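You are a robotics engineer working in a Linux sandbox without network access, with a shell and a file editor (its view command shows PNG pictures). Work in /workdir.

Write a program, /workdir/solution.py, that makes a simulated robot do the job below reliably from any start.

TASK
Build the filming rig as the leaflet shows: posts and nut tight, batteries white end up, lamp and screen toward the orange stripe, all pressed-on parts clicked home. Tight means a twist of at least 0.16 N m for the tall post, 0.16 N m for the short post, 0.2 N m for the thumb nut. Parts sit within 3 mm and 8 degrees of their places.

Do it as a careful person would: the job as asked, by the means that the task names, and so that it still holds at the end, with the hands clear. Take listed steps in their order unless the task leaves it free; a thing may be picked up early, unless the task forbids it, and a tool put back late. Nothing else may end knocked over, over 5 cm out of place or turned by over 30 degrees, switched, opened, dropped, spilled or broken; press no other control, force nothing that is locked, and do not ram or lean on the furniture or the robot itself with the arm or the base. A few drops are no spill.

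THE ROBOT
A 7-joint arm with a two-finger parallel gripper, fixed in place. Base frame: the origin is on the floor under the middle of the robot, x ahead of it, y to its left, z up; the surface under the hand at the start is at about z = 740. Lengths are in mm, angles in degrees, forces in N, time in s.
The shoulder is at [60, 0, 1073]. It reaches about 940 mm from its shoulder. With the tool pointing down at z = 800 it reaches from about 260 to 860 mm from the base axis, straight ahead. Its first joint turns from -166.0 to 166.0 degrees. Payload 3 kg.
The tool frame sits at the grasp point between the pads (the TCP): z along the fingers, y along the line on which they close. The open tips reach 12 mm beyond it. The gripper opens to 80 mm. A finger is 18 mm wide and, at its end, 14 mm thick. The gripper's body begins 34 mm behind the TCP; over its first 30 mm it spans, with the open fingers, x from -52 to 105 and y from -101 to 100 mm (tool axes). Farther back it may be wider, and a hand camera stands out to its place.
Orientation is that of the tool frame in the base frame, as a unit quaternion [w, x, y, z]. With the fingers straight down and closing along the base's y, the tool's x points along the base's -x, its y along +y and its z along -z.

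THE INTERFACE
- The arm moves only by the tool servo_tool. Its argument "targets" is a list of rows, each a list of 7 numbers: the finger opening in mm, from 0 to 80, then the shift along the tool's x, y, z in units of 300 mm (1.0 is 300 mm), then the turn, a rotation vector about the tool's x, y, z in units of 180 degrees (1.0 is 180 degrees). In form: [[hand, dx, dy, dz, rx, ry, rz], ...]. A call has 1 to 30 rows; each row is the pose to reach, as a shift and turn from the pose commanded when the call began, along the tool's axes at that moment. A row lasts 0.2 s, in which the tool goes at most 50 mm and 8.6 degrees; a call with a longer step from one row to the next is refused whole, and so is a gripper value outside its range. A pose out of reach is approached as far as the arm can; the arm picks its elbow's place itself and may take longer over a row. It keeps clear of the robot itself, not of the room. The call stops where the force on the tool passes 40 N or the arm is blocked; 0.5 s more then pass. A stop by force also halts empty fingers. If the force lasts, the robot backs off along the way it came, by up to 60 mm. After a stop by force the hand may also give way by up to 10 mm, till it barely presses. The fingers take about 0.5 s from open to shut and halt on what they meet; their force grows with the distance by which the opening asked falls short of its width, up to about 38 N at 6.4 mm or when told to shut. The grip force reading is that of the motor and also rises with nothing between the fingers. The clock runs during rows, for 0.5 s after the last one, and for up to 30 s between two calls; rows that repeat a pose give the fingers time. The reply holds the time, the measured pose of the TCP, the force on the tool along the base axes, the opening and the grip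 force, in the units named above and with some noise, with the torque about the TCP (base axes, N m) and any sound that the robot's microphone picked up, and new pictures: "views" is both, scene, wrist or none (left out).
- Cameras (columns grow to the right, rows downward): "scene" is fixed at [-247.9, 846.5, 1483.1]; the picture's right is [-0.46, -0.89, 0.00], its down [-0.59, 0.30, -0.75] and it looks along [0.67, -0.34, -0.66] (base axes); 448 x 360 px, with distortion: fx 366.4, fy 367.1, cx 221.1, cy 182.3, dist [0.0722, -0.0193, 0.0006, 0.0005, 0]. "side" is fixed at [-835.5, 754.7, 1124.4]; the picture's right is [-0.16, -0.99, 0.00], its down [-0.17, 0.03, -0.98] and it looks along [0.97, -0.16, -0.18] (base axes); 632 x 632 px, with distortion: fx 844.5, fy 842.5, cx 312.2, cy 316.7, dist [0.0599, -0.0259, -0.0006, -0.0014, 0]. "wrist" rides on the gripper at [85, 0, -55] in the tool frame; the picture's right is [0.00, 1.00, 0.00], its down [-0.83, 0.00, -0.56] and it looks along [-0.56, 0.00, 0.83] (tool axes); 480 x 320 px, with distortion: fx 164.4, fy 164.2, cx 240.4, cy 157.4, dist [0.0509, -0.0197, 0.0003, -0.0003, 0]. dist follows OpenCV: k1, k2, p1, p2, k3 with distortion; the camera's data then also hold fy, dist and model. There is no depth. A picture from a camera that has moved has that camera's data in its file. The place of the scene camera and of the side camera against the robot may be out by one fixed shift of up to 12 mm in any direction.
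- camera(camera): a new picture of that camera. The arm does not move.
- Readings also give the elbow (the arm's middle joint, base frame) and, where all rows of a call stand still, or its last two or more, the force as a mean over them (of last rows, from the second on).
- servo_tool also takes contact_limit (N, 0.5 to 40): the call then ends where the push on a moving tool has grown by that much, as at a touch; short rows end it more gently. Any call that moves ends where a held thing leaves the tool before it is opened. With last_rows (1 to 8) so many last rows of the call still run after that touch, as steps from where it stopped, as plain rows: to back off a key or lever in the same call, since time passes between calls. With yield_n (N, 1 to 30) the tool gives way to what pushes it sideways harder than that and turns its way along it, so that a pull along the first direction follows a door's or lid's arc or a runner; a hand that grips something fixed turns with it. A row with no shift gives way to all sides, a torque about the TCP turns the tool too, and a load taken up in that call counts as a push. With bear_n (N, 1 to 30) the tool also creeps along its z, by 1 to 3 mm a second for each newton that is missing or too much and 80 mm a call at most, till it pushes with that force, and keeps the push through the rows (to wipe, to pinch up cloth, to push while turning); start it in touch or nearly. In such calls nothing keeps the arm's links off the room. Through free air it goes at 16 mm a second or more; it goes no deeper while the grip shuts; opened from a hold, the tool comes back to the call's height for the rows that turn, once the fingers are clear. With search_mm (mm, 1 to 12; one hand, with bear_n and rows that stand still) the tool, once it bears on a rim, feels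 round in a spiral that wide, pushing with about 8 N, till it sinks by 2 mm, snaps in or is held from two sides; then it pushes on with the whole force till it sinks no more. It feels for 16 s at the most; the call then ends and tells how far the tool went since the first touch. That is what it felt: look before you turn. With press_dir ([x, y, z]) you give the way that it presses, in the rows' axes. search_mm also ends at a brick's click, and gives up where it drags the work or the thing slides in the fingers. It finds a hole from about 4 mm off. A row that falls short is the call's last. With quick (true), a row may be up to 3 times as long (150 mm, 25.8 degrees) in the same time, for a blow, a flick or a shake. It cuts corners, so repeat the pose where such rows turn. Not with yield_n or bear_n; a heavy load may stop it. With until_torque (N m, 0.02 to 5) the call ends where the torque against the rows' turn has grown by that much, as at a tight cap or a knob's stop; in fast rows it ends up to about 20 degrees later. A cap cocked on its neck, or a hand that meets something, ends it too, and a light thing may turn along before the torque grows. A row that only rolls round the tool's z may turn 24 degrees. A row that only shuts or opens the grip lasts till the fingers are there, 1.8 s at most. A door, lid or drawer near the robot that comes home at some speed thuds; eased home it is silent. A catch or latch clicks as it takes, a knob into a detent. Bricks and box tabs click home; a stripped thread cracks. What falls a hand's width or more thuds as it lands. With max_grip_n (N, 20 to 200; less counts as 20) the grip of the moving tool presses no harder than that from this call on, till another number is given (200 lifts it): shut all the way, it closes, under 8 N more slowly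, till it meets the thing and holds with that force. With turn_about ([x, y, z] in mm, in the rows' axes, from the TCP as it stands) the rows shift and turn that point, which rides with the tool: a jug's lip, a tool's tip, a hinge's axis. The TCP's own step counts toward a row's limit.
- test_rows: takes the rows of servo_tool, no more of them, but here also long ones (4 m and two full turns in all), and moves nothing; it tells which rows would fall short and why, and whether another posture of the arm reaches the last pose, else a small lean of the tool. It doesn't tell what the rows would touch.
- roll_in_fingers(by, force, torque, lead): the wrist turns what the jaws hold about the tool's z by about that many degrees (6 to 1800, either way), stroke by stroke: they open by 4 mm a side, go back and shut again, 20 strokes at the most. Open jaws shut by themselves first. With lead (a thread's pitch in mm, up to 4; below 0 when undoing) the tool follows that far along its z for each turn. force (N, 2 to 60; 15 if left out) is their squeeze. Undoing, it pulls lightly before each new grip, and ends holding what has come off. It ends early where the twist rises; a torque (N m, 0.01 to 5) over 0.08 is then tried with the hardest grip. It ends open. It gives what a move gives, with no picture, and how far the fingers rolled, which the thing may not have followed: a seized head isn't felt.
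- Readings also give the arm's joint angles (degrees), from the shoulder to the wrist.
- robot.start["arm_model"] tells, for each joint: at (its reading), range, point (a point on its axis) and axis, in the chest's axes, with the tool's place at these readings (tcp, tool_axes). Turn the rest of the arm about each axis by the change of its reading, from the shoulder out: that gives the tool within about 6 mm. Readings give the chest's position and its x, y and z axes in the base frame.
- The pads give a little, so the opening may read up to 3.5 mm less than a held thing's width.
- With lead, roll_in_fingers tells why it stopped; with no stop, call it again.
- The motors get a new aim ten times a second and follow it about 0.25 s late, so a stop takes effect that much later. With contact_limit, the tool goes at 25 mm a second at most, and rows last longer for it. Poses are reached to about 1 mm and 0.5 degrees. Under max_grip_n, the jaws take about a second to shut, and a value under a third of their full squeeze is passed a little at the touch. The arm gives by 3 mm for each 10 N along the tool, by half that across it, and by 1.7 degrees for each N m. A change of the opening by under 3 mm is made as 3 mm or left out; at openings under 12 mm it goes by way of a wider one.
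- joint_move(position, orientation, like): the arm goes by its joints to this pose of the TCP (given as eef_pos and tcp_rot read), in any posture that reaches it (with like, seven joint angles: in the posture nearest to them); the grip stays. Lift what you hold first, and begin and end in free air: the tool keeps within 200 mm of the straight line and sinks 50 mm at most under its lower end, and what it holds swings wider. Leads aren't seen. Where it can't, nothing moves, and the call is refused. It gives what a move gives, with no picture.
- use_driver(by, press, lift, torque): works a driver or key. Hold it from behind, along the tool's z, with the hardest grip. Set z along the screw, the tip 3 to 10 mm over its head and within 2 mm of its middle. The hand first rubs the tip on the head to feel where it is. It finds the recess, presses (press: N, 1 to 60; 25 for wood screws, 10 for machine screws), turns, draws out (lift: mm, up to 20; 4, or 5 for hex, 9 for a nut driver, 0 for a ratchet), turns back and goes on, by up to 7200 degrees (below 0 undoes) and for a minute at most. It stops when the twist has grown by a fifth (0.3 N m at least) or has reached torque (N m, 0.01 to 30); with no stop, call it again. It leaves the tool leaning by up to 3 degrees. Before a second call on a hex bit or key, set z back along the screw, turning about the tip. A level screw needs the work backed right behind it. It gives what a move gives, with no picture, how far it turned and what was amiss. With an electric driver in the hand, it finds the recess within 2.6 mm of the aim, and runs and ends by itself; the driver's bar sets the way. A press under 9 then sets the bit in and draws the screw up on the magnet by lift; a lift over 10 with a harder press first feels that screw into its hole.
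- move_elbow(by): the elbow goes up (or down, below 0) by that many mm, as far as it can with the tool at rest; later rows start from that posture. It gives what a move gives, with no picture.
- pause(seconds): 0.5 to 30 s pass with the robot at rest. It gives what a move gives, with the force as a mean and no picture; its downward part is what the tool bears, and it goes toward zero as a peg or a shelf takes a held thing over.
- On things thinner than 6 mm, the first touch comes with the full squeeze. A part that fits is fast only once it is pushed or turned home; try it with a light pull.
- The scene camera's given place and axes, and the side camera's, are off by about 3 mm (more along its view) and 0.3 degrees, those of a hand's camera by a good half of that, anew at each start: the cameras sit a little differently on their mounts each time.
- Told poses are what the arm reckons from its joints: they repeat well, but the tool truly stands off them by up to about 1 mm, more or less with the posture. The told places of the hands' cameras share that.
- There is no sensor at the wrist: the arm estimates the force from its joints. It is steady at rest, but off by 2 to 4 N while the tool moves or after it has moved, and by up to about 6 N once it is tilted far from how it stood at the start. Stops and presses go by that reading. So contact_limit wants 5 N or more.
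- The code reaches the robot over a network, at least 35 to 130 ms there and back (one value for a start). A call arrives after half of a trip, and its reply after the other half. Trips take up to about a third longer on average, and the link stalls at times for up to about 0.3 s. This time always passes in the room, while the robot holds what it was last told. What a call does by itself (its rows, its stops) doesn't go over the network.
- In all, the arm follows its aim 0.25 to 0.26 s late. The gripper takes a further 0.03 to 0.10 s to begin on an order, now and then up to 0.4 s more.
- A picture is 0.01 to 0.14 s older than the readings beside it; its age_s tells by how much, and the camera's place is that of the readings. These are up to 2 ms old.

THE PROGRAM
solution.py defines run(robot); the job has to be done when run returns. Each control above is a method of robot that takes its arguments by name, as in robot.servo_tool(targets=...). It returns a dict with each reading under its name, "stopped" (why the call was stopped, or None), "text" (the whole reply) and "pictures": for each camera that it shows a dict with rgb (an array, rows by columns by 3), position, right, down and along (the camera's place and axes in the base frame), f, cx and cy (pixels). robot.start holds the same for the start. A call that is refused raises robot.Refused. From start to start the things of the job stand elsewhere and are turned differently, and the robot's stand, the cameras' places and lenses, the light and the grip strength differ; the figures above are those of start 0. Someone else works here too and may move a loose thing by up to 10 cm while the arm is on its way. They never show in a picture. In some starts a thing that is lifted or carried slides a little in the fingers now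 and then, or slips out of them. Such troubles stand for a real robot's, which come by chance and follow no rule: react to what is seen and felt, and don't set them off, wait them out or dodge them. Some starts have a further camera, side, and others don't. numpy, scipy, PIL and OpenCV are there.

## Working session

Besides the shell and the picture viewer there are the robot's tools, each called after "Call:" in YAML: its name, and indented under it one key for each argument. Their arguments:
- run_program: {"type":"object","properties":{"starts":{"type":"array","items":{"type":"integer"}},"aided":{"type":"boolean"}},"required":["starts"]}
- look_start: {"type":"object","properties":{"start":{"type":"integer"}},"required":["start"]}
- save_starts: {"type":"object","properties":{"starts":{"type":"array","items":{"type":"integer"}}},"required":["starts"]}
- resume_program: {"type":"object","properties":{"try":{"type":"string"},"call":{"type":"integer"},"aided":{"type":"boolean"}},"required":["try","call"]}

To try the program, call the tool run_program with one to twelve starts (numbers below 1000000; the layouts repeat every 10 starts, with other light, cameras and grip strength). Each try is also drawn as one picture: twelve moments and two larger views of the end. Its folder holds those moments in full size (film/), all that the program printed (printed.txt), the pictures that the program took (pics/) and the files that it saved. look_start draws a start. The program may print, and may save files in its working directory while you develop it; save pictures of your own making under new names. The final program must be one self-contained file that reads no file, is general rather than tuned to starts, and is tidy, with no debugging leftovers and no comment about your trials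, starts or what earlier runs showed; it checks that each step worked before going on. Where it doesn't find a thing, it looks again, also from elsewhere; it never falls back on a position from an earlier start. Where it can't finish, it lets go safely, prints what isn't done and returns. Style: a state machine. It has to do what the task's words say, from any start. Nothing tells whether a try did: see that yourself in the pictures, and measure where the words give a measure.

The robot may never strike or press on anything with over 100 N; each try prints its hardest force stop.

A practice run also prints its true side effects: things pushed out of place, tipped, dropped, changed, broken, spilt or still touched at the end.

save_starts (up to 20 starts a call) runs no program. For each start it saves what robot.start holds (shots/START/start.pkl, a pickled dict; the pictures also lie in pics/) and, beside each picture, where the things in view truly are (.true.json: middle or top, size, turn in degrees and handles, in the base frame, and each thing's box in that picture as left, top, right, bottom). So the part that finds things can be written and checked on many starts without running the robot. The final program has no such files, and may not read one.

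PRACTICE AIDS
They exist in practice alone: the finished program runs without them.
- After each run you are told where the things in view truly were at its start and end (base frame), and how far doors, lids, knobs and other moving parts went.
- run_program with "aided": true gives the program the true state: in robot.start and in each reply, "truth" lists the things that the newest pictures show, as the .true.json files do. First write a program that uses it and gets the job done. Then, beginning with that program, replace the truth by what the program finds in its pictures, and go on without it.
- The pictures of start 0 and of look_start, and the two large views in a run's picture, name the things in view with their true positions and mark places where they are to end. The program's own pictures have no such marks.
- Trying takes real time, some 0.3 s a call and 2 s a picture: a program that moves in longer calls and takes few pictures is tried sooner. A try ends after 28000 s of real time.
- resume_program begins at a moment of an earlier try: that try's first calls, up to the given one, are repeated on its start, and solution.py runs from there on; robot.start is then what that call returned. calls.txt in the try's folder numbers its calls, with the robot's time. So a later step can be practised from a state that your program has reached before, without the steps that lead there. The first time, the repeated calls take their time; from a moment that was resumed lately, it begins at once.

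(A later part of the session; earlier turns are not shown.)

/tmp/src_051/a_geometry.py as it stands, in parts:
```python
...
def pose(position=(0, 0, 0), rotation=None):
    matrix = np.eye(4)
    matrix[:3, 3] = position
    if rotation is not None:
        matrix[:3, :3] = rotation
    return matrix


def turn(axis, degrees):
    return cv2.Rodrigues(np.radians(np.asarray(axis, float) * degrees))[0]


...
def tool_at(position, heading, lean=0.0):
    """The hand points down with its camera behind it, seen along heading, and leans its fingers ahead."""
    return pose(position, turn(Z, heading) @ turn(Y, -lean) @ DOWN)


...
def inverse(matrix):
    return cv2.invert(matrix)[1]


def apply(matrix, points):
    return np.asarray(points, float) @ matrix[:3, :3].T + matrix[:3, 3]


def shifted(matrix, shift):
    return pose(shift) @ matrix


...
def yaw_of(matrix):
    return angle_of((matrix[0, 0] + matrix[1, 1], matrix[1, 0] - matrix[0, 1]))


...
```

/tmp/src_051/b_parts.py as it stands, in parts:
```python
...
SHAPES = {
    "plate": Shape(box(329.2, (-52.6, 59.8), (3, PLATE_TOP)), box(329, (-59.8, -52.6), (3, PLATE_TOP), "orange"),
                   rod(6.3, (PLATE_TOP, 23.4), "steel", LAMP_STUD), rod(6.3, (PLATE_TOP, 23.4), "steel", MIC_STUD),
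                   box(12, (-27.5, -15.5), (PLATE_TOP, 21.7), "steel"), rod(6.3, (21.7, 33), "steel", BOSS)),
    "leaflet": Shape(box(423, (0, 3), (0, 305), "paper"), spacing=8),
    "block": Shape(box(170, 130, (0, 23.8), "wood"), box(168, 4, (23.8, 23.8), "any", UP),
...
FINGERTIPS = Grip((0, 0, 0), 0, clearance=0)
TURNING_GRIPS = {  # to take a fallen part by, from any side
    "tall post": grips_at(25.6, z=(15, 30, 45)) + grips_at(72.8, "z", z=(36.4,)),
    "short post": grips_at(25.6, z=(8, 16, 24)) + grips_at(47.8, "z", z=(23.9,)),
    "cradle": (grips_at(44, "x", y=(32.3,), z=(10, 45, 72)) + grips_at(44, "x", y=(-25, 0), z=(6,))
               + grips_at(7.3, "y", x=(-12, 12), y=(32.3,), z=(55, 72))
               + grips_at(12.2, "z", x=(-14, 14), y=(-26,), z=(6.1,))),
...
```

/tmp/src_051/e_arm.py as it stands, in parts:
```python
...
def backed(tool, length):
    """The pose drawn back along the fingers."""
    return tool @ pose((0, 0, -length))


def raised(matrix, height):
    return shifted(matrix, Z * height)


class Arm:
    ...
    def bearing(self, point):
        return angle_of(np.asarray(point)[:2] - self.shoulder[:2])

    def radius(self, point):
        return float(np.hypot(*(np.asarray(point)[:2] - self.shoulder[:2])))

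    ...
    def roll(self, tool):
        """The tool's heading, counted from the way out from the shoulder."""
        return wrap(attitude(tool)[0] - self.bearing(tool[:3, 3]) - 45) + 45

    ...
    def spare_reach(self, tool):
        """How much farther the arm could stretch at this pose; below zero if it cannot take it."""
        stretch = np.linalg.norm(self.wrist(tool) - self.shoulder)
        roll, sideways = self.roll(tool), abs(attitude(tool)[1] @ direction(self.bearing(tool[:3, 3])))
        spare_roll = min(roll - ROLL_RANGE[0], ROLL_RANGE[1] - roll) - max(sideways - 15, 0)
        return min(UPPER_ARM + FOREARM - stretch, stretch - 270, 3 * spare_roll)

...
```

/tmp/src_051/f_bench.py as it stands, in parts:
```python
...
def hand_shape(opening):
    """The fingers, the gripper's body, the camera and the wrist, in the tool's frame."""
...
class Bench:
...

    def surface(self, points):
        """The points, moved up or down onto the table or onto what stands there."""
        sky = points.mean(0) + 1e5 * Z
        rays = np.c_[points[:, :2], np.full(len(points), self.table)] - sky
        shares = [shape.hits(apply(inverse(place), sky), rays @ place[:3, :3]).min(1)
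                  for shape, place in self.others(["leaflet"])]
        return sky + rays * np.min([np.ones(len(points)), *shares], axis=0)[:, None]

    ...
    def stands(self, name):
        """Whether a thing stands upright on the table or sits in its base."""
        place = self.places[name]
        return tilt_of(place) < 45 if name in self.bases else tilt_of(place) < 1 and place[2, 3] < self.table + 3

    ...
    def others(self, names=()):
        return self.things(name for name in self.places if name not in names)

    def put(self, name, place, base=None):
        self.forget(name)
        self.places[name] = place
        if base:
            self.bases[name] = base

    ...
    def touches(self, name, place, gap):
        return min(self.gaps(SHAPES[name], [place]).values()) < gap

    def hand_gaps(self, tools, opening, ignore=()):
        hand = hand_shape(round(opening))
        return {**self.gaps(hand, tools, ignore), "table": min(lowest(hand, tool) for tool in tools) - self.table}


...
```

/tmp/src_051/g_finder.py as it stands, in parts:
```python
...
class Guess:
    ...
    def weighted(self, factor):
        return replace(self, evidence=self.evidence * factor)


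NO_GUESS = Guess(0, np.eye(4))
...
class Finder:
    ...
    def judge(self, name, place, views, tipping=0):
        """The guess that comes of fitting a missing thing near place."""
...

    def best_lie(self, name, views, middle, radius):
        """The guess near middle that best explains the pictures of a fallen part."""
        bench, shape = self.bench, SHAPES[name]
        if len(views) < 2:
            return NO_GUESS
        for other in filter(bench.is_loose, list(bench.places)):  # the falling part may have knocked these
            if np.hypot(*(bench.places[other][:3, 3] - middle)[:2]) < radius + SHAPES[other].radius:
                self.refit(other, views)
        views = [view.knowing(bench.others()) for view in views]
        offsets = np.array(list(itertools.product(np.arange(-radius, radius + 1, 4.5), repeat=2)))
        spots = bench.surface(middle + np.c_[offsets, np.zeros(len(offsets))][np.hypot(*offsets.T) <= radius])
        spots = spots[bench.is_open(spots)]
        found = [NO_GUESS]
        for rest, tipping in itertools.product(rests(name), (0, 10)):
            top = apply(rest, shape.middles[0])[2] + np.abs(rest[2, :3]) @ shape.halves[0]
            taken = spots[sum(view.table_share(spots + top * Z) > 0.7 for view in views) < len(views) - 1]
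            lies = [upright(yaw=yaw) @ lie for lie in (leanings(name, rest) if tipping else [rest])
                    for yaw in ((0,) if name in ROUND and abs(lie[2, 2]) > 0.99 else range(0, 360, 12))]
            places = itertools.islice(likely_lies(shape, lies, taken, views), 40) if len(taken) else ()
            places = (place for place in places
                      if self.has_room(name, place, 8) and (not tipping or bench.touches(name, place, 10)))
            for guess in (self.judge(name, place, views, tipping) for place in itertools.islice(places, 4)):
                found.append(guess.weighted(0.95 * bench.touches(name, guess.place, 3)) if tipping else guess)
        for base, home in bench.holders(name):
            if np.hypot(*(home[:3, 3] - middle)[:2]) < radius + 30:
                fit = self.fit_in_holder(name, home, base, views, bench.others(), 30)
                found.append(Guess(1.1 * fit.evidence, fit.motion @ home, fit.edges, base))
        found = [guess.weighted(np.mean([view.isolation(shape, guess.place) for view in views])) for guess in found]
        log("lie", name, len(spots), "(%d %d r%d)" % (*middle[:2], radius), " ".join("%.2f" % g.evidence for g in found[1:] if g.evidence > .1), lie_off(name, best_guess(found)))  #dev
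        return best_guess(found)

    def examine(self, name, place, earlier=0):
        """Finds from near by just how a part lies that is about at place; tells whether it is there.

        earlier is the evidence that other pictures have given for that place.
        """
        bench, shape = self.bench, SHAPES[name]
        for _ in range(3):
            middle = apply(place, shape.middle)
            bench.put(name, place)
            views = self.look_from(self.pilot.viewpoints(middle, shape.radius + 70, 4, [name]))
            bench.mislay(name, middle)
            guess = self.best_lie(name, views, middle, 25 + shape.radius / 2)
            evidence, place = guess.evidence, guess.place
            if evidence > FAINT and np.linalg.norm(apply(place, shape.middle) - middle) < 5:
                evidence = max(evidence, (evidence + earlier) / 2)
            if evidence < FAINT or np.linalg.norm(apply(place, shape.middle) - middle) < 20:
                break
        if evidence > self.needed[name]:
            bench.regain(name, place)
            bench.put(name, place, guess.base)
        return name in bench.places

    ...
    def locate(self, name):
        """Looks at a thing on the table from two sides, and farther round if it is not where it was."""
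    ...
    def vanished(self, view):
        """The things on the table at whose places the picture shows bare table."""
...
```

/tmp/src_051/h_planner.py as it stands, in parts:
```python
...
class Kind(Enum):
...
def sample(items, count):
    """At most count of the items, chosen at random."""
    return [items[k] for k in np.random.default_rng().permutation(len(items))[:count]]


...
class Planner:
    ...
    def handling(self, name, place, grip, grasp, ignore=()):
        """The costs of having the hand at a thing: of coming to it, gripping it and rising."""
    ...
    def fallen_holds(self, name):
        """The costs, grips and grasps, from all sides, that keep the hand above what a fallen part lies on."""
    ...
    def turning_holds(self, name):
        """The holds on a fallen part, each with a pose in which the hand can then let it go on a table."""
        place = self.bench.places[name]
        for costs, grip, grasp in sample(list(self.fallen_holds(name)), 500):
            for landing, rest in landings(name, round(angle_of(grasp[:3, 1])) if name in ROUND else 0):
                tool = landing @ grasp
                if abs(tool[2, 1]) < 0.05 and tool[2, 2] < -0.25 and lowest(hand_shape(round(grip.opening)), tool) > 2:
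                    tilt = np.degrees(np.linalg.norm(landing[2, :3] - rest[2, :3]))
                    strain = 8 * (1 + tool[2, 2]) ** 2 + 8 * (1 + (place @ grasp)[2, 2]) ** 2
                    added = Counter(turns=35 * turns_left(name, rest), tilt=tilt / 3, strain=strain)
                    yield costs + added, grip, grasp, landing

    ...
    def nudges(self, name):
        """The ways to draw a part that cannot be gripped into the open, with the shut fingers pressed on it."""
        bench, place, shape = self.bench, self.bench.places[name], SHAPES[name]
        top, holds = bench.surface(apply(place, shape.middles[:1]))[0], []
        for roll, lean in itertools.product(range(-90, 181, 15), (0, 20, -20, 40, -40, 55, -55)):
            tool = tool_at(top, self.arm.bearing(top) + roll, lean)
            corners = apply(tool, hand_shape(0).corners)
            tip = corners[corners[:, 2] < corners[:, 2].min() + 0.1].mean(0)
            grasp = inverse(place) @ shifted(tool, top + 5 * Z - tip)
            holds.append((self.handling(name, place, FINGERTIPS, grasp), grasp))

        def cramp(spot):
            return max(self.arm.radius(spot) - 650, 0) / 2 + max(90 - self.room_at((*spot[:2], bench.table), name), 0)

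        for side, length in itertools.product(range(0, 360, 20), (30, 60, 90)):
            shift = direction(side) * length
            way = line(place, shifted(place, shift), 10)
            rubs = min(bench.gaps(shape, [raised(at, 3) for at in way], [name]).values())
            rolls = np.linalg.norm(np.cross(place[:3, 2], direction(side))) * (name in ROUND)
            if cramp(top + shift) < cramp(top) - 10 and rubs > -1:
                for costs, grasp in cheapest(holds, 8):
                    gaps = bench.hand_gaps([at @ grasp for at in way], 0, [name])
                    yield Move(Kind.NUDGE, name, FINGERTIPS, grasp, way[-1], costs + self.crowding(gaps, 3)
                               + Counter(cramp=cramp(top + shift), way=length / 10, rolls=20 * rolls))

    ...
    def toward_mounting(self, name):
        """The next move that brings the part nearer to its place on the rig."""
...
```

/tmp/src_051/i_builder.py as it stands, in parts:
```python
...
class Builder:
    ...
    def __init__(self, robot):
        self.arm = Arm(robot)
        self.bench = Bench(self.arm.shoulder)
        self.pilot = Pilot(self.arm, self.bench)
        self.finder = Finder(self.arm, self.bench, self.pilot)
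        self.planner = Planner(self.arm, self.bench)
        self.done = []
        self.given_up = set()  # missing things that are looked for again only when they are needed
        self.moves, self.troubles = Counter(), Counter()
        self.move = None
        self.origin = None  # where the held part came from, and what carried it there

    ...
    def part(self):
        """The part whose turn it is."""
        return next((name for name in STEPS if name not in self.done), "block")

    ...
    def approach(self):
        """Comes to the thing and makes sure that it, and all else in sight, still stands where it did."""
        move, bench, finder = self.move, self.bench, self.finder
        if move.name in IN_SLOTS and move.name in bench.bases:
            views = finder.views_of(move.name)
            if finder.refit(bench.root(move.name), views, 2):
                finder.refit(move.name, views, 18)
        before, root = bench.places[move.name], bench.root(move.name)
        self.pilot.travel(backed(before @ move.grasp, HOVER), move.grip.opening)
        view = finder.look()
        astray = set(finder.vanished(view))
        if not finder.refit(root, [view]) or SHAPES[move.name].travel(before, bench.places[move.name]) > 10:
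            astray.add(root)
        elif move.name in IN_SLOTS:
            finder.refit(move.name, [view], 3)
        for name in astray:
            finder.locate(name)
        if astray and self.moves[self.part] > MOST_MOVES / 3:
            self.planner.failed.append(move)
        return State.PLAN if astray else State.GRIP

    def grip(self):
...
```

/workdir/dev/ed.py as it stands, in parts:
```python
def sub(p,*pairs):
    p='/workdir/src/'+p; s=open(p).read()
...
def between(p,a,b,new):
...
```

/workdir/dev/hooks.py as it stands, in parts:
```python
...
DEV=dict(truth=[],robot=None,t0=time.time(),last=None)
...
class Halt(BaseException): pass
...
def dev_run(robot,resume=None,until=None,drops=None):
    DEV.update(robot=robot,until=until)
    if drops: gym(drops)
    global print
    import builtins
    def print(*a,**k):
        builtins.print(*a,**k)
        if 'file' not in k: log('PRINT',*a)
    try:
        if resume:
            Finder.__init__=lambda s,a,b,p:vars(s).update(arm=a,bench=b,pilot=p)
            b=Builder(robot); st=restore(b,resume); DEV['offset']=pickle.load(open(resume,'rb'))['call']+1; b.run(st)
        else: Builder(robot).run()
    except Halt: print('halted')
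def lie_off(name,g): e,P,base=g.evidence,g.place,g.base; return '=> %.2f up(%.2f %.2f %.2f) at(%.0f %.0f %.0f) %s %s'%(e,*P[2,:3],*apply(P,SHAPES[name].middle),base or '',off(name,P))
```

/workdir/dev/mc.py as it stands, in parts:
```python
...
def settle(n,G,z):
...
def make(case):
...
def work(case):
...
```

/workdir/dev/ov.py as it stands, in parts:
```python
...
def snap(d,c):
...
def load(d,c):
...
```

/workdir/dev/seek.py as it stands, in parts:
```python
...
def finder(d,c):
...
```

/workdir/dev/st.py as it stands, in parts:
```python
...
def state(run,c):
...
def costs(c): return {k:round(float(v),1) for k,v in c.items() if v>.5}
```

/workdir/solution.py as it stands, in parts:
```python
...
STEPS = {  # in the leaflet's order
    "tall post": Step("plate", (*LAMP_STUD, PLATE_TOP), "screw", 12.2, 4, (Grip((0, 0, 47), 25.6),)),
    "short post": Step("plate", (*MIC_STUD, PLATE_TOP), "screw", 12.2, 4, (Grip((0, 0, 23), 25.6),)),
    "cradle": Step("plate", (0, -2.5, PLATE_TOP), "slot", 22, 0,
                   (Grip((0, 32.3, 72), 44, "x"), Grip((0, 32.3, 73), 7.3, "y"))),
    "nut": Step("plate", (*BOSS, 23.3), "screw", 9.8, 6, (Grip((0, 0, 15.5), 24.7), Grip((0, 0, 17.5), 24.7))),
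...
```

```bash
cd /workdir; cat src/e_arm.py; cat dev/mc.py
```

```text
# ---------------------------------------------------------------- the arm

UPPER_ARM, FOREARM, WRIST_OFFSET, WRIST_TO_TCP = 326.6, 392.8, 88.0, 207.0
LEAD = 1.15  # how far the threads advance in a turn
ROLL_RANGE = (-106, 196)  # the heading, counted from the way out from the shoulder, that the last joint allows


class Trouble(Exception):
    """A step did not work."""


class OutOfReach(Trouble):
    """The arm could not take a pose."""


def attitude(tool):
    """Splits the tool's orientation into a heading and a swing (a level rotation vector) away from straight down."""
    axis = np.cross(-Z, tool[:3, 2])
    swing = unit(axis) * np.degrees(np.arctan2(np.linalg.norm(axis), -tool[2, 2]))
    return yaw_of(turn(swing, -1) @ tool[:3, :3] @ DOWN), swing


def line(start, goal, step=40.0, turn_step=8.0, count=None):
    """Poses on the straight way from start to goal."""
    spin = Rotation.from_matrix(goal[:3, :3] @ start[:3, :3].T).as_rotvec(degrees=True)
    count = count or max(1, int(np.ceil(max(distance(start, goal) / step, np.linalg.norm(spin) / turn_step))))
    return [pose(start[:3, 3] + (goal[:3, 3] - start[:3, 3]) * k / count, turn(spin, k / count) @ start[:3, :3])
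            for k in range(1, count + 1)]


def backed(tool, length):
    """The pose drawn back along the fingers."""
    return tool @ pose((0, 0, -length))


def raised(matrix, height):
    return shifted(matrix, Z * height)


class Arm:
    """Moves the robot by poses in the base frame and keeps its newest reading."""

    def __init__(self, robot):
        self.robot = robot
        self.reading = robot.start
        self.aim = self.tool
        self.opening = min(80.0, robot.start["width"])
        self.shoulder = np.array(robot.start["chest position"]) + np.array(robot.start["chest axes"])[0] * 60
        self.snaps = 0

    @property
    def tool(self):
        return tool_pose(self.reading)

    @property
    def width(self):
        return self.reading["width"]

    @property
    def force(self):
        return np.array(self.reading.get("mean force", self.reading["contact_force"]), float)

    def bearing(self, point):
        return angle_of(np.asarray(point)[:2] - self.shoulder[:2])

    def radius(self, point):
        return float(np.hypot(*(np.asarray(point)[:2] - self.shoulder[:2])))

    def spot(self, bearing, radius, height):
        """The point at this bearing and radius from the shoulder, and at this height over the floor."""
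        return np.r_[(self.shoulder + direction(bearing) * radius)[:2], height]

    def roll(self, tool):
        """The tool's heading, counted from the way out from the shoulder."""
        return wrap(attitude(tool)[0] - self.bearing(tool[:3, 3]) - 45) + 45

    def wrist(self, tool):
        """Where the forearm ends when the tool has this pose."""
        flange = tool[:3, 3] - WRIST_TO_TCP * tool[:3, 2]
        home = self.shoulder - flange
        return flange + WRIST_OFFSET * unit(home - (home @ tool[:3, 2]) * tool[:3, 2])

    def spare_reach(self, tool):
        """How much farther the arm could stretch at this pose; below zero if it cannot take it."""
        stretch = np.linalg.norm(self.wrist(tool) - self.shoulder)
        roll, sideways = self.roll(tool), abs(attitude(tool)[1] @ direction(self.bearing(tool[:3, 3])))
        spare_roll = min(roll - ROLL_RANGE[0], ROLL_RANGE[1] - roll) - max(sideways - 15, 0)
        return min(UPPER_ARM + FOREARM - stretch, stretch - 270, 3 * spare_roll)

    def spare_upright(self, point):
        """How much farther the arm could stretch with the hand pointing down at this point."""
        rise = point[2] + WRIST_TO_TCP - self.shoulder[2]
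        return UPPER_ARM + FOREARM - np.hypot(self.radius(point) - WRIST_OFFSET, rise)

    def sweep(self, start, goal):
        """Poses from start to goal, round the shoulder, that roll the way the last joint allows."""
        first, last = (np.r_[self.radius(t[:3, 3]), self.bearing(t[:3, 3]), t[2, 3], self.roll(t),
                             turn(Z, -self.bearing(t[:3, 3])) @ attitude(t)[1]] for t in (start, goal))
        change = last - first
        turning = (abs(change[1] + change[3]) + np.linalg.norm(change[4:])
                   + abs(change[1]) * np.radians(np.linalg.norm(last[4:])))
        count = max(1, int(np.ceil(max(distance(start, goal) / 35, turning / 7.5))))
        poses = []
        for k in range(1, count + 1):
            radius, bearing, height, roll, *swing = first + change * k / count
            position = self.spot(bearing, radius, height)
            poses.append(pose(position, turn(Z, bearing) @ turn(swing, 1) @ turn(Z, roll) @ DOWN))
        return poses

    def within_reach(self, tool):
        """The pose, drawn in toward the shoulder if the arm is too short for it."""
        excess = np.linalg.norm(self.wrist(tool) - self.shoulder) - (UPPER_ARM + FOREARM - 3)
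        return shifted(tool, -direction(self.bearing(tool[:3, 3])) * max(1.1 * excess, 0))

    def call(self, name, **arguments):
        """Uses one of the robot's controls; gives the reason if it was stopped."""
        self.reading = getattr(self.robot, name)(**arguments)
        self.reading.get("heard") and log("HEARD", self.reading["heard"])  #dev
        self.snaps += any(sound in str(self.reading.get("heard")) for sound in ("snap", "click"))
        return self.reading["stopped"]

    def follow(self, poses, opening=None, **options):
        """Goes through the poses; gives the reason if it was stopped."""
        if opening is not None:
            self.opening = float(np.clip(opening, 0, 80))
        steps = [step for start, goal in zip([self.aim, *poses], poses) for step in line(start, goal, 45, 8.3)]
        while steps:
            relative = [inverse(self.aim) @ step for step in steps[:30]]
            spins = Rotation.from_matrix([r[:3, :3] for r in relative]).as_rotvec() / np.pi
            count = next((k for k, spin in enumerate(spins) if np.linalg.norm(spin) > 0.9), len(spins))
            rows = [[self.opening, *(r[:3, 3] / 300).tolist(), *s.tolist()] for r, s in zip(relative[:count], spins)]
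            stopped = self.call("servo_tool", targets=rows, **options)
            if not stopped and "out of reach" in self.reading["text"]:
                stopped = "out of reach"
            if stopped or "bear_n" in options:
                self.aim = self.tool
                return stopped
            self.aim, steps = steps[count - 1], steps[count:]
        return None

    def fly(self, poses, opening=None):
        """Goes through free air, where the measured pose also corrects the reckoned aim."""
        stopped = self.follow([*poses, poses[-1]], opening)
        if stopped:
            raise (OutOfReach if stopped == "out of reach" else Trouble)("the arm was stopped on its way: " + stopped)
        self.aim = line(self.aim, self.tool, count=2)[0]

    def settle(self, goal):
        """Comes to a pose in free air as closely as the readings tell."""
        for _ in range(4):
            self.fly(line(self.aim, goal, 8))
            if distance(self.tool, goal) < 0.3:
                break

    def creep(self, goal, step=3.0):
        """Goes slowly to goal or until it meets something; gives the distance that is left."""
        for _ in range(4):
            before = self.tool
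            stopped = self.follow(line(self.aim, goal, step), contact_limit=7)
            if not stopped or distance(before, self.tool) < 2:
                break
        return distance(self.tool, goal)

    def hold(self, rows=1, opening=None, **options):
        """Keeps the pose for so many rows, while the fingers or the options act."""
        return self.follow([self.aim] * rows, opening, **options)

    def shut(self, force):
        self.hold(1, 0, max_grip_n=force)

    def search(self, width):
        """Bears down lightly and feels round for the way in."""
        self.hold(5, bear_n=8, search_mm=width, press_dir=(self.aim[:3, :3].T @ -Z).tolist())

    def wind(self, degrees, force, torque):
        """One stroke of screwing down, which leaves the fingers open; tells whether the twist rose to torque."""
        stopped = self.call("roll_in_fingers", by=float(degrees), force=force, torque=torque, lead=LEAD)
        self.aim, self.opening = self.tool, min(self.width, 80)
        if "hold nothing" in str(stopped):
            raise Trouble("there was nothing to screw down")
        return "twist" in str(stopped)
# Monte Carlo of the planner on dropped parts, from real snapshots: python3 dev/mc.py N seed [names...]
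exec(open('/workdir/dev/st.py').read()); import multiprocessing as mp
def log(*a): pass
def settle(n,G,z):
    r=max(rests(n),key=lambda r:-abs(r[2,2]-G[2,2]) if n in ROUND else r[2,:3]@G[2,:3])
    if n in ROUND: R=np.eye(3) if r[2,2]>.9 else turn(X,180) if r[2,2]<-.9 else turn(Z,angle_of(G[:3,2])+90)@turn(X,90)
    else: R=Rotation.align_vectors([Z],[G[:3,:3]@r[2,:3]])[0].as_matrix()@G[:3,:3]
    return shifted(SHAPES[n].laid(R),(*G[:2,3],z))
def make(case):
    f,seed=case; rng=np.random.default_rng(seed); run=f.split('/')[1]; S=pickle.load(open(f,'rb')); n=S['move']['name']; arm,b,pl,pi,F=state(run,S['call'])
    o=b.places[n][:3,3].copy(); g=S['move']['goal'][:3,3]; b.forget(n); RS=rests(n)
    for k in range(500):
        rest=RS[rng.integers(n in IN_SLOTS or n=='microphone' or 'battery' in n,len(RS))]; p=o+(g-o)*rng.uniform(0,1)**2*.9+rng.normal(0,35,3)
        for z in (0,PLATE_TOP+.1,23.9):
            P=upright(0,0,b.table+z,rng.uniform(0,360))@rest; P=shifted(P,(p-apply(P,SHAPES[n].middle))*(1,1,0)); m=apply(P,SHAPES[n].middle)
            if abs(b.surface(m[None])[0,2]-b.table-z)<1 and b.is_open(m[None])[0] and min(b.gaps(SHAPES[n],[P]).values())>-.2: b.put(n,P); return n,arm,b,pl,z
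def work(case):
    n,arm,b,pl,z=make(case); out=[]; t=time.time(); P=b.places[n]; head='%s %s up%s z%.0f r%.0f'%(case,n,P[2,:3].round().astype(int),z,arm.radius(P[:3,3])); near={k:round(float(v)) for k,v in b.gaps(SHAPES[n],[P]).items() if v<20}
    for k in range(9):
        m=pl.toward_mounting(n) or pl.toward_mounting(n)
        if not m: return n,0,head+' %s %s'%(near,out),time.time()-t
        P=b.places[m.name]; L=lambda T:np.degrees(np.arccos(-T[2,2])); out.append(m.kind.name[:2]+('' if m.name==n else ':'+m.name[:5])+(' %d %.0f>%.0f'%(m.grip.point[0],L(P@m.grasp),L(m.goal@m.grasp)) if os.environ.get('V') else ''))
        if m.kind is Kind.MOUNT: return n,1,head+str(out),time.time()-t
        if m.kind is Kind.DRAG: b.move(m.name,dragged(P,m.grasp[:3,3],m.goal[:3,3]-P[:3,3],pl.handles(m.name)[1])[-1]@inverse(P))
        elif m.kind is Kind.TURN: b.put(m.name,settle(m.name,m.goal,b.table))
        elif m.kind is Kind.NUDGE:
            b.forget(n); c=apply(m.goal,SHAPES[n].middle); b.put(n,settle(n,m.goal,b.surface(c[None])[0,2]))
        else: b.put(m.name,m.goal)
    return n,0,head+' loop %s'%out,time.time()-t
if __name__=='__main__':
    fs={}
    for f in sorted(glob.glob('runs/040*/s*_CARRY.pkl')+glob.glob('runs/039_start6[014789]/s*_CARRY.pkl')):
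        m=pickle.load(open(f,'rb'))['move']
        if m['kind']=='MOUNT': fs.setdefault(m['name'],[]).append(f)
    rng=np.random.default_rng(int(sys.argv[2])); C=[(fs[n][rng.integers(len(fs[n]))],int(rng.integers(1e4))) for n in sys.argv[3:] or [n for n in STEPS if n not in('phone','right battery')] for k in range(int(sys.argv[1]))]
    R=[]
    for r in mp.get_context('fork').Pool(2).imap(work,C):
        R.append(r)
        if not r[1] or os.environ.get('V'): print(r[2].replace('runs/','').replace('_CARRY.pkl',''),flush=True)
    print({n:'%d/%d %.0fs'%(sum(r[1] for r in R if r[0]==n),sum(r[0]==n for r in R),np.mean([r[3] for r in R if r[0]==n])) for n in dict.fromkeys(r[0] for r in R)})
```

```bash
cd /workdir; export OMP_NUM_THREADS=1 OPENBLAS_NUM_THREADS=1; cat > /tmp/v.py <<'E'
exec(open('/workdir/dev/st.py').read())
for run,c in (('051_start6326',571),):
    arm,b,pl,pi,F=state(run,c); n='right battery'; P=b.places[n]; IP=inverse(b.places['plate'])
    print('block',(IP@b.places['block'])[:3,3].round(),yaw_of(IP@b.places['block']),'phone ends',apply(IP@b.places['phone'],[(-73,0,70),(73,0,70)]).round())
    for cs,g,gr in pl.fallen_holds(n):
        if g.point[2]!=44: continue
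        tool=P@gr
        gaps=b.hand_gaps([backed(tool,l) for l in (0,17,34)]+[raised(tool,20),raised(tool,45)],g.opening,[n])
        print((IP@tool)[:3,3].round(),(IP@tool)[:3,2].round(2),'roll %.0f'%arm.roll(tool),{k:round(float(v),1) for k,v in gaps.items() if v<5},round(arm.spare_reach(tool)))
E
python3 /tmp/v.py; sed -n '/^def tool_at/,/^def /p' src/a_geometry.py
```

```text
block [304. -42.   0.] 13.08331040420924 phone ends [[222. -12.  76.]
 [365.  21.  76.]]
[128. -23.  28.] [ 0.11 -0.38 -0.92] roll 26 {'plate': 1.6, 'short post': -6.6, 'holder': -18.0} -11
[129. -25.  28.] [ 0.07 -0.27 -0.96] roll 26 {'plate': 1.6, 'short post': -4.1, 'holder': -17.8} 17
[129. -26.  27.] [ 0.02 -0.15 -0.99] roll 26 {'plate': 1.6, 'phone': -0.2, 'short post': 0.2, 'holder': -14.3} 43
[130. -27.  26.] [-0.02 -0.03 -1.  ] roll 26 {'plate': 1.6, 'phone': -6.2, 'holder': -16.1} 68
[130. -27.  27.] [-0.02 -0.03 -1.  ] roll 26 {'plate': 2.7, 'phone': -6.2, 'holder': -16.1} 68
[130. -28.  27.] [-0.07  0.1  -0.99] roll 26 {'plate': 1.6, 'phone': -10.9, 'holder': -15.8} 91
[130. -28.  27.] [-0.07  0.1  -0.99] roll 26 {'plate': 1.8, 'phone': -10.9, 'holder': -15.8} 91
[131. -30.  27.] [-0.12  0.22 -0.97] roll 26 {'plate': 1.6, 'phone': -11.9, 'holder': -11.7} 111
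[131. -31.  28.] [-0.16  0.33 -0.93] roll 26 {'plate': 1.6, 'phone': -11.9, 'holder': -6.1} 128
[131. -31.  28.] [-0.16  0.33 -0.93] roll 206 {'plate': 1.6, 'phone': -11.9} -29
[131. -30.  27.] [-0.12  0.22 -0.97] roll 206 {'plate': 1.6, 'phone': -11.9} -30
[130. -28.  27.] [-0.07  0.1  -0.99] roll 206 {'plate': 1.6, 'phone': -10.9, 'holder': 1.8} -30
[130. -28.  27.] [-0.07  0.1  -0.99] roll 206 {'plate': 1.8, 'phone': -10.9, 'holder': 1.8} -30
[130. -27.  26.] [-0.02 -0.03 -1.  ] roll 206 {'plate': 1.6, 'phone': -6.2, 'holder': -4.5} -30
[130. -27.  27.] [-0.02 -0.03 -1.  ] roll 206 {'plate': 2.7, 'phone': -6.2, 'holder': -4.5} -30
[129. -26.  27.] [ 0.02 -0.15 -0.99] roll 206 {'plate': 1.6, 'phone': -0.2, 'short post': 0.2, 'holder': -14.3} -30
[129. -25.  28.] [ 0.07 -0.27 -0.96] roll 206 {'plate': 1.6, 'short post': -4.1, 'holder': -17.8} -31
[128. -23.  28.] [ 0.11 -0.38 -0.92] roll 206 {'plate': 1.6, 'short post': -6.6, 'holder': -18.0} -31
def tool_at(position, heading, lean=0.0):
    """The hand points down with its camera behind it, seen along heading, and leans its fingers ahead."""
    return pose(position, turn(Z, heading) @ turn(Y, -lean) @ DOWN)


def twist(vector):
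```

```bash
cd /workdir; export OMP_NUM_THREADS=1 OPENBLAS_NUM_THREADS=1; head -c 600 dev/ov.py; time python3 dev/mc.py 30 5 "left battery" "right battery" microphone windscreen clamp cover holder nut filter 2>&1 | cut -c1-190
```

```text
# overlay of the model (from the snapshot before the picture) on saved views: python3 dev/ov.py run call[:name] ...
exec(open('/workdir/dev/data.py').read())
def snap(d,c):
    fs=[f for f in sorted(glob.glob(d+'/s*.pkl'),key=os.path.getmtime) if int(os.path.basename(f)[1:5])<c]; return pickle.load(open(fs[-1],'rb'))
def load(d,c):
    S=snap(d,c); r=pickle.load(open('%s/v%04d.pkl'%(d,c),'rb')); v=View(r,S['finder']['mount'],cast_of(d),TINT); P=dict(S['bench']['places'])
    if S['pilot']['load']: P[S['pilot']['load'][0]]=v.tool@S['pilot']['load'][1]
    elif S['state']=='CARRY': P[S['move']['
Still running in the background as job /tmp/bash_jobs.1000/c787d35bdc73 (pid 14536).
```

```bash
cat /tmp/bash_jobs.1000/c787d35bdc73/stdout | tail -n +9; cat /tmp/bash_jobs.1000/c787d35bdc73/stderr
```

```text
('040_start71/s0398', 3249) right battery up[0 1 0] z24 r751 {'block': 0, 'microphone': 8, 'filter': 6, 'right battery': 0} []
('040_start78/s0563', 7374) clamp up[0 1 0] z11 r730 {'plate': 0, 'short post': 10, 'holder': 10, 'clamp': 0} []
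('040_start74/s0609', 390) clamp up[ 0 -1  0] z0 r815 {'plate': 7, 'clamp': 0} []
('039_start67/s0487', 489) clamp up[1 0 0] z11 r619 {'plate': 0, 'clamp': 0} []
('040_start78/s0463', 4434) cover up[1 0 0] z11 r720 {'plate': 0, 'tall post': 6, 'lamp': 0, 'filter': 6, 'cover': 0} []
('039_start68/s0432', 1336) filter up[ 0  0 -1] z24 r726 loop ['TU', 'TU', 'TU', 'TU', 'TU', 'TU', 'TU', 'TU', 'TU']
('039_start61/s0423', 678) filter up[ 0 -1  0] z11 r783 {'plate': 0, 'short post': 19, 'cradle': 0, 'filter': 0} []
('039_start61/s0423', 2610) filter up[1 0 0] z0 r768 loop ['TU', 'TU', 'TU', 'TU', 'TU', 'TU', 'TU', 'TU', 'TU']
('040_start73/s0396', 8924) filter up[1 0 0] z0 r571 loop ['TU', 'TU', 'TU', 'TU', 'TU', 'TU', 'TU', 'TU', 'TU']
('039_start61/s0423', 9498) filter up[1 0 0] z24 r676 loop ['TU', 'TU', 'TU', 'TU', 'TU', 'TU', 'TU', 'TU', 'TU']
('039_start68/s0432', 710) filter up[ 0 -1  0] z24 r690 {'block': 0, 'microphone': 1, 'filter': 0} ['NU']
('040_start76/s0497', 5240) filter up[ 0  0 -1] z24 r717 loop ['TU', 'TU', 'TU', 'TU', 'TU', 'TU', 'TU', 'TU', 'TU']
('040_start74/s0442', 7133) filter up[-1  0  0] z24 r730 loop ['TU', 'TU', 'TU', 'TU', 'TU', 'TU', 'TU', 'TU', 'TU']
('039_start69/s0427', 6821) filter up[1 0 0] z11 r820 loop ['TU', 'TU', 'TU', 'TU', 'TU', 'TU', 'TU', 'TU', 'TU']
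('039_start64/s0490', 3354) filter up[-1  0  0] z11 r717 loop ['TU', 'TU', 'TU', 'TU', 'TU', 'TU', 'TU', 'TU', 'TU']
('040_start71/s0454', 4412) filter up[-1  0  0] z0 r761 loop ['TU', 'TU', 'TU', 'TU', 'TU', 'TU', 'TU', 'TU', 'TU']
{'left battery': '29/30 8s', 'right battery': '29/30 10s', 'microphone': '30/30 6s', 'windscreen': '30/30 9s', 'clamp': '27/30 5s', 'cover': '29/30 3s', 'holder': '30/30 10s', 'nut': '30/30 

real	19m7.794s
user	37m31.024s
sys	0m1.753s
```

```bash
cd /workdir; export OMP_NUM_THREADS=1 OPENBLAS_NUM_THREADS=1; cat > /tmp/v.py <<'E'
import sys; __n0=__name__; __name__='y'; exec(open('/workdir/dev/mc.py').read())
n,arm,b,pl,z=make(('runs/040_start73/s0396_CARRY.pkl',8924))
for k in range(3):
    P=b.places[n]; m=pl.toward_mounting(n); print(P[2,:3].round(2),b.stands(n),m.kind,m.grip,costs(m.costs),m.goal[2,:3].round(2))
    b.put(n,settle(n,m.goal,b.table))
E
time python3 /tmp/v.py
```

```text
[ 1.  0. -0.] False Kind.TURN Grip(point=(0, 0, 81), width=12, across='y', force=200, squash=3.5, clearance=13) {'grip': 2.5, 'strain': 2.1, 'lean': 15.0, 'askew': 20.0} [0. 0. 1.]
[0. 0. 1.] True Kind.MOUNT Grip(point=(0, 0, 84), width=25.5, across='x', force=200, squash=3.5, clearance=13) {'itself': 4.4, 'roll': 0.8, 'lamp': 3.4} [0. 0. 1.]Traceback (most recent call last):
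  File "/tmp/v.py", line 4, in <module>
    P=b.places[n]; m=pl.toward_mounting(n); print(P[2,:3].round(2),b.stands(n),m.kind,m.grip,costs(m.costs),m.goal[2,:3].round(2))
                                                                               ^^^^^^
AttributeError: 'NoneType' object has no attribute 'kind'

real	0m7.766s
user	0m7.536s
sys	0m0.113s
```

```bash
cd /workdir; export OMP_NUM_THREADS=1 OPENBLAS_NUM_THREADS=1; cat > /tmp/v.py <<'E'
import sys; __n0=__name__; __name__='y'; exec(open('/workdir/dev/mc.py').read())
for c in (('runs/040_start73/s0396_CARRY.pkl',8924),('runs/040_start74/s0442_CARRY.pkl',7133)):
  n,arm,b,pl,z=make(c)
  for k in range(4):
    P=b.places[n]; m=pl.toward_mounting(n); print(P[2,:3].round(2),b.stands(n),m.kind,m.grip.point,costs(m.costs),m.goal[2,:3].round(2))
    if m.kind is Kind.MOUNT: break
    b.put(n,settle(n,m.goal,b.table))
E
time python3 /tmp/v.py
```

```text
[ 1.  0. -0.] False Kind.TURN (29, 0, 34) {'grip': 2.0, 'turns': 35.0, 'roll': 1.5} [ 1.  0. -0.]
[ 1. -0. -0.] False Kind.TURN (29, 0, 59) {'grip': 2.2, 'turns': 35.0} [ 1.  0. -0.]
[ 1. -0. -0.] False Kind.TURN (29, 0, 59) {'grip': 2.2, 'turns': 35.0} [ 1.  0. -0.]
[ 1. -0. -0.] False Kind.TURN (29, 0, 34) {'grip': 2.0, 'strain': 2.1, 'lean': 15.0, 'askew': 20.0} [0. 0. 1.]
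[-1.  0.  0.] False Kind.TURN (-29, 0, 34) {'grip': 3.7, 'turns': 35.0} [-1.  0.  0.]
[-1. -0.  0.] False Kind.TURN (-29, 0, 9) {'grip': 3.0, 'turns': 35.0} [-1.  0.  0.]
[-1. -0.  0.] False Kind.TURN (-29, 0, 34) {'grip': 2.0, 'turns': 35.0} [-1.  0.  0.]
[-1. -0.  0.] False Kind.TURN (-29, 0, 9) {'grip': 3.0, 'turns': 35.0} [-1.  0.  0.]
real	0m29.971s
user	0m29.609s
sys	0m0.055s
```

```bash
cd /workdir; export OMP_NUM_THREADS=1 OPENBLAS_NUM_THREADS=1; head -9 /tmp/bash_jobs.1000/c787d35bdc73/stdout | tail -2 | cut -c1-400 | tail -c 300; cat dev/ed.py; cat > /tmp/hard.py <<'E'
import sys; __n0=__name__; __name__='y'; exec(open('/workdir/dev/mc.py').read())
HARD=[('040_start71/s0398', 3249),('040_start78/s0563', 7374),('040_start74/s0609', 390),('039_start67/s0487', 489),('040_start78/s0463', 4434),('039_start61/s0423', 678),('039_start68/s0432', 710),('051_start6320',484),('051_start6326',571)]
make0=make
def make(c):
    if '/s0' in c[0]: return make0(('runs/'+c[0]+'_CARRY.pkl',c[1]))
    arm,b,pl,pi,F=state(*c); return 'right battery',arm,b,pl,0
if __n0=='__main__':
  for c in HARD:
    n,arm,b,pl,z=make(c); P=b.places[n]; print(n,apply(inverse(b.places['plate'])@P,SHAPES[n].middle).round(),end=' ')
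    r=work(c); print(r[1],r[2][-90:],'%.0fs'%r[3],flush=True)
E
time python3 /tmp/hard.py
```

```text
    elif S['state']=='CARRY': P[S['move']['('039_start64/s0446', 8976) left battery up[ 0  0 -1] z11 r728 {'plate': 0, 'lamp': 10, 'left battery': 0} []
('040_start71/s0398', 3249) right battery up[0 1 0] z24 r751 {'block': 0, 'microphone': 8, 'filter': 6, 'right battery': 0} []
def sub(p,*pairs):
    p='/workdir/src/'+p; s=open(p).read()
    for a,b in zip(pairs[::2],pairs[1::2]):
        assert a in s,(p,a); s=s.replace(a,b)
    open(p,'w').write(s)
def between(p,a,b,new):
    p='/workdir/src/'+p; s=open(p).read(); i=s.index(a); j=s.index(b,i) if b else len(s); open(p,'w').write(s[:i]+new+s[j:])
right battery [395.  10.  31.] 0 ttery up[0 1 0] z24 r751 {'block': 0, 'microphone': 8, 'filter': 6, 'right battery': 0} [] 6s
clamp [102. -16.  25.] 0 7374) clamp up[0 1 0] z11 r730 {'plate': 0, 'short post': 10, 'holder': 10, 'clamp': 0} [] 6s
clamp [-30.  82.  14.] 0 ('040_start74/s0609', 390) clamp up[ 0 -1  0] z0 r815 {'plate': 7, 'clamp': 0} [] 3s
clamp [-95. -19.  29.] 0 ('039_start67/s0487', 489) clamp up[1 0 0] z11 r619 {'plate': 0, 'clamp': 0} [] 14s
cover [-144.  -23.   41.] 0 ver up[1 0 0] z11 r720 {'plate': 0, 'tall post': 6, 'lamp': 0, 'filter': 6, 'cover': 0} [] 5s
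filter [64. 32. 16.] 0 ) filter up[ 0 -1  0] z11 r783 {'plate': 0, 'short post': 19, 'cradle': 0, 'filter': 0} [] 5s
filter [267. -90.  28.] 0 0432', 710) filter up[ 0 -1  0] z24 r690 {'block': 0, 'microphone': 1, 'filter': 0} ['NU'] 6s
right battery [-74.  26.  18.] 0 ('051_start6320', 484) right battery up[0 1 0] z0 r760 {'plate': 0, 'right battery': 0} [] 4s
right battery [123.  -9.  18.] 0 71) right battery up[0 1 0] z0 r766 {'plate': -1, 'short post': -1, 'right battery': 0} [] 4s
real	0m54.649s
user	0m53.896s
sys	0m0.079s
```

```bash
cd /workdir; export OMP_NUM_THREADS=1 OPENBLAS_NUM_THREADS=1; cat > /tmp/e.py <<'E'
exec(open('/workdir/dev/ed.py').read())
sub('f_bench.py','''    def surface(self, points):
        """The points, moved up or down onto the table or onto what stands there."""''','''    def surface(self, points, things=None):
        """The points, moved up or down onto the table or onto the things, by default all, that stand there."""''',
'''for shape, place in self.others(["leaflet"])]
        return sky''','''for shape, place in things or self.others(["leaflet"])]
        return sky''')
between('h_planner.py','''        top, holds = bench.surface(''','''        def cramp(spot):''','''        inner = apply(place, [shape.middles[0], *(grip.point for grip in TURNING_GRIPS[name])])
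        tops = [top for top, below in zip(bench.surface(inner, [(shape, place)]), inner) if top[2] > below[2]]
        middle, holds = inner[0], []
        stances = list(itertools.product(tops, range(-105, 196, 15), range(-60, 61, 10), (0, -12, 12)))
        for top, roll, lean, cant in sample(stances, 1200):
            tool = tool_at(top, self.arm.bearing(top) + roll, lean) @ pose(rotation=turn(X, cant))
            corners = apply(tool, hand_shape(0).corners)
            tip = corners[corners[:, 2] < corners[:, 2].min() + 0.1].mean(0)
            grasp = inverse(place) @ shifted(tool, top + 5 * Z - tip)
            aslant = Counter(lever=np.hypot(*(top - middle)[:2]) / 3, cant=abs(cant) / 2)
            holds.append((self.handling(name, place, FINGERTIPS, grasp) + aslant, grasp))

''')
sub('h_planner.py','cramp(top + shift) < cramp(top) - 10','cramp(middle + shift) < cramp(middle) - 10','Counter(cramp=cramp(top + shift),','Counter(cramp=cramp(middle + shift),','35 * turns_left','45 * turns_left')
E
python3 /tmp/e.py; sed -n '/^def pose/,/^def /p' src/a_geometry.py; cat dev/data.py | head -12; time python3 /tmp/hard.py
```

```text
def pose(position=(0, 0, 0), rotation=None):
    matrix = np.eye(4)
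    matrix[:3, 3] = position
    if rotation is not None:
        matrix[:3, :3] = rotation
    return matrix


def turn(axis, degrees):
import sys,glob,pickle,time,os
for _f in sorted(glob.glob('/workdir/src/[a-z]_*.py')): exec(compile(open(_f).read(),_f,'exec'))
def log(*a,**k): pass
NAMES={'rig plate':'plate','phone cradle':'cradle','smartphone':'phone','lamp filter':'filter','thumb nut':'nut','video lamp':'lamp','battery cover':'cover','top clamp':'clamp','microphone holder':'holder','parts block':'block'}
def readings(d): return [pickle.load(open(f,'rb')) for f in sorted(glob.glob(d+'/v*.pkl'))]
def truths(rs):
    T={}
    for r in rs:
        for t in r['truth']: T[NAMES.get(t['name'],t['name'])]=upright(*t['centre'][:2],740.5,t['yaw'])
    T['block']=T['filter']; T.pop('battery',0)
    for n,p in IN_BLOCK.items(): T[n]=T['block']@p
    return T
right battery [395.  10.  31.] 1 ('040_start71/s0398', 3249) right battery up[0 1 0] z24 r751['NU', 'TU', 'TU', 'MO'] 13s
clamp [102. -16.  25.] 1 ('040_start78/s0563', 7374) clamp up[0 1 0] z11 r730['NU', 'TU', 'MO'] 14s
clamp [-30.  82.  14.] 0 ('040_start74/s0609', 390) clamp up[ 0 -1  0] z0 r815 {'plate': 7, 'clamp': 0} [] 7s
clamp [-95. -19.  29.] 1 ('039_start67/s0487', 489) clamp up[1 0 0] z11 r619['NU', 'TU', 'TU', 'MO'] 26s
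cover [-144.  -23.   41.] 1 ('040_start78/s0463', 4434) cover up[1 0 0] z11 r720['NU', 'TU', 'TU', 'MO'] 15s
filter [64. 32. 16.] 0 lter up[ 0 -1  0] z11 r783 {'plate': 0, 'short post': 19, 'cradle': 0, 'filter': 0} ['NU'] 24s
filter [267. -90.  28.] 0 0432', 710) filter up[ 0 -1  0] z24 r690 {'block': 0, 'microphone': 1, 'filter': 0} ['NU'] 23s
right battery [-74.  26.  18.] 0 ('051_start6320', 484) right battery up[0 1 0] z0 r760 {'plate': 0, 'right battery': 0} [] 15s
right battery [123.  -9.  18.] 1 ('051_start6326', 571) right battery up[0 1 0] z0 r766['NU', 'TU', 'MO'] 12s
real	2m29.008s
user	2m28.654s
sys	0m0.128s
```

```bash
cd /workdir; for d in runs/0[2-5]*; do [ -f $d/log.txt ] || continue; grep -q GYM $d/log.txt && continue; grep -E "PRINT.*(left the tool|left the fingers)" $d/log.txt | sed -E 's/^#[0-9]+ PRINT ([a-z ]+), ([a-z_]+):.*/\1 \2/' | while read l; do echo "$d $l | $(grep -E 'PRINT (Not done|The rig)' $d/log.txt | cut -d' ' -f3-6)"; done; done | cut -c6-100; ls runs | wc -l
```

```text
034_start40 tall post carry | 
034_start42 lamp carry | 
034_start48 short post carry | 
040_start76 nut carry | The rig is built.
042_start89 short post carry | The rig is built.
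048_start140 short post carry | The rig is built.
048_start140 short post carry | The rig is built.
048_start143 short post carry | The rig is built.
048_start144 short post carry | Not done: lamp, holder,
048_start147 microphone carry | The rig is built.
050_start5316 lamp carry | The rig is built.
050_start5319 cradle carry | Not done: cradle, nut,
132
```

```bash
cd /workdir; export OMP_NUM_THREADS=1 OPENBLAS_NUM_THREADS=1; cat > /tmp/v.py <<'E'
exec(open('/workdir/dev/st.py').read())
arm,b,pl,pi,F=state('051_start6321',272); n='cradle'; P=b.places[n]
print(min(arm.radius(p) for p in apply(P,SHAPES[n].cloud)))
m=pl.toward_mounting(n); print(m and (m.kind,costs(m.costs)))
S=snap('runs/051_start6321',246); print(S['state'],S['']['origin'][0][:3,3].round(),arm.radius(S['']['origin'][0][:3,3]) ) if S['']['origin'] else print(S['state'])
for f in sorted(glob.glob('runs/051_start6321/s02[34]*')):
    S=pickle.load(open(f,'rb')); print(f,np.round(S['pos']),S['bench']['places'].get('cradle',np.eye(4))[:3,3].round())
E
time python3 /tmp/v.py; grep -n "MOVE\|DROP" runs/051_start6321/log.txt | tail -4
```

```text
887.2039474142085
(<Kind.NUDGE: 'draw into the open'>, {'itself': 1.2, 'reach': 4.4, 'lean': 8.5, 'roll': 1.6, 'cant': 6.0, 'cramp': 91.7, 'way': 9.0})
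CARRY [422. 366. 740.] 514.9934424714678
runs/051_start6321/s0231_CHECK.pkl [599. 485. 809.] [151. 800. 740.]
runs/051_start6321/s0235_APPROACH.pkl [614. 501. 843.] [151. 800. 740.]
runs/051_start6321/s0235_PLAN.pkl [614. 501. 843.] [151. 800. 740.]
runs/051_start6321/s0237_GRIP.pkl [184. 798. 847.] [151. 799. 740.]
runs/051_start6321/s0243_CARRY.pkl [183. 801. 813.] [151. 799. 740.]
runs/051_start6321/s0247_GIVE_UP_HOLD.pkl [342. 738. 917.] [0. 0. 0.]
runs/051_start6321/s0247_RECOVER.pkl [342. 738. 917.] [0. 0. 0.]
45:#134 MOVE MOUNT tall post (0, 0, 47) lean 22 {'lean': 7}
59:#189 MOVE MOUNT short post (0, 0, 23) lean 0 {}
72:#235 MOVE MOUNT cradle (0, 32.3, 73) lean 8 {'lean': 3}
75:#247 DROP cradle row 5 foot 104 w 0.0
real	0m2.268s
user	0m1.888s
sys	0m0.136s
```

```bash
cd /workdir; export OMP_NUM_THREADS=1 OPENBLAS_NUM_THREADS=1; cat > /tmp/e.py <<'E'
exec(open('/workdir/dev/ed.py').read())
sub('g_finder.py','''    def best_lie(self, name, views, middle, radius):
        """The guess near middle that best explains the pictures of a fallen part."""''','''    def best_lie(self, name, views, middle, radius, hints=()):
        """The guess near middle, or near one of the hinted places, that best explains the pictures of a fallen part."""''',
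'''        found = [NO_GUESS]
        for rest, tipping in''','''        starts = [(hint, 10) for hint in hints]
        for rest, tipping in''',
'''            for guess in (self.judge(name, place, views, tipping) for place in itertools.islice(places, 4)):
                found.append(guess.weighted(0.95 * bench.touches(name, guess.place, 3)) if tipping else guess)
''','''            starts += [(place, tipping) for place in itertools.islice(places, 4)]
        found = [NO_GUESS]
        for place, tipping in starts:
            guess = self.judge(name, place, views, tipping)
            found.append(guess.weighted(0.95 * bench.touches(name, guess.place, 3)) if tipping else guess)
''',
'''middle, 25 + shape.radius / 2)''','''middle, 25 + shape.radius / 2, [place])''')
sub('i_builder.py','''        astray = set(finder.vanished(view))
''','''        astray = set(finder.vanished(view)) - self.located
''','''            finder.locate(name)
        if astray and''','''            finder.locate(name)
        self.located = astray
        if astray and''','''        self.moves, self.troubles = Counter(), Counter()
''','''        self.located = set()  # the things that the last approach had to look for
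        self.moves, self.troubles = Counter(), Counter()
''')
E
python3 /tmp/e.py; awk 'length>120 && !/#dev/' src/*.py; cat dev/mk.py; ls runs/051_start6322 | grep ^s04 | head; ls runs/051_start6329 | grep ^s01[67]; ls runs/051_start6326 | grep ^s057;  ls runs/051_start6321 | grep ^s026
```

```text
# python3 dev/mk.py dev [resume.pkl|-] [until]   |   python3 dev/mk.py final
import sys,glob,os
src=''.join(open(f).read() for f in sorted(glob.glob('/workdir/src/[a-z]_*.py')))
if sys.argv[1]=='final':
    out='\n'.join(l for l in src.split('\n') if not l.rstrip().endswith('#dev'))
else:
    resume=sys.argv[2] if len(sys.argv)>2 and sys.argv[2]!='-' else None
    out=src+'\n\n'+open('/workdir/dev/hooks.py').read()+'\ndef run(robot): dev_run(robot,%r,%r,%r)\n'%(resume and os.path.abspath(resume),sys.argv[3] if len(sys.argv)>3 else None,sys.argv[4] if len(sys.argv)>4 else None)
open('/workdir/solution.py','w').write(out); compile(out,'solution.py','exec')
s0402_PLAN.pkl
s0169_APPROACH.pkl
s0169_PLAN.pkl
s0175_APPROACH.pkl
s0175_PLAN.pkl
s0571_RECOVER.pkl
s0262_RECOVER.pkl
```

```bash
cd /workdir; export OMP_NUM_THREADS=1 OPENBLAS_NUM_THREADS=1; python3 - <<'E'
p='/workdir/dev/hooks.py'; s=open(p).read()
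s=s.replace("""        if resume:
""","""        if resume:
            resume=min(resume.split(','),key=lambda f:np.linalg.norm(np.subtract(pickle.load(open(f,'rb'))['pos'],robot.start['eef_pos'])))
""").replace("""DEV['offset']=pickle.load(open(resume,'rb'))['call']+1; b.run(st)""","""DEV['offset']=pickle.load(open(resume,'rb'))['call']+1
            if until=='next': DEV['until']=[*STEPS,None][len(b.done)+1]
            b.run(st)""")
open(p,'w').write(s)
p='/workdir/dev/mk.py'; s=open(p).read()
s=s.replace("resume and os.path.abspath(resume)","resume and ','.join(map(os.path.abspath,resume.split(',')))")
open(p,'w').write(s)
E
python3 dev/mk.py dev runs/051_start6322/s0402_PLAN.pkl,runs/051_start6329/s0169_PLAN.pkl,runs/051_start6326/s0571_RECOVER.pkl,runs/051_start6321/s0262_RECOVER.pkl next; tail -2 solution.py; for p in 6322:402 6329:169 6326:571 6321:262; do grep -E "^ *${p#*:}\b" runs/051_start${p%:*}/calls.txt | cut -c1-100; done; head -3 runs/051_start6321/calls.txt | cut -c1-120
```

```text
def run(robot): dev_run(robot,'/workdir/runs/051_start6322/s0402_PLAN.pkl,/workdir/runs/051_start6329/s0169_PLAN.pkl,/workdir/runs/051_start6326/s0571_RECOVER.pkl,/workdir/runs/051_start6321/s0262_RECOVER.pkl','next',None)
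402 1171.0 s servo_tool
169 421.6 s camera
571 1646.5 s camera
262 744.5 s camera
1 0.3 s camera
2 2.5 s servo_tool
3 5.3 s servo_tool
```

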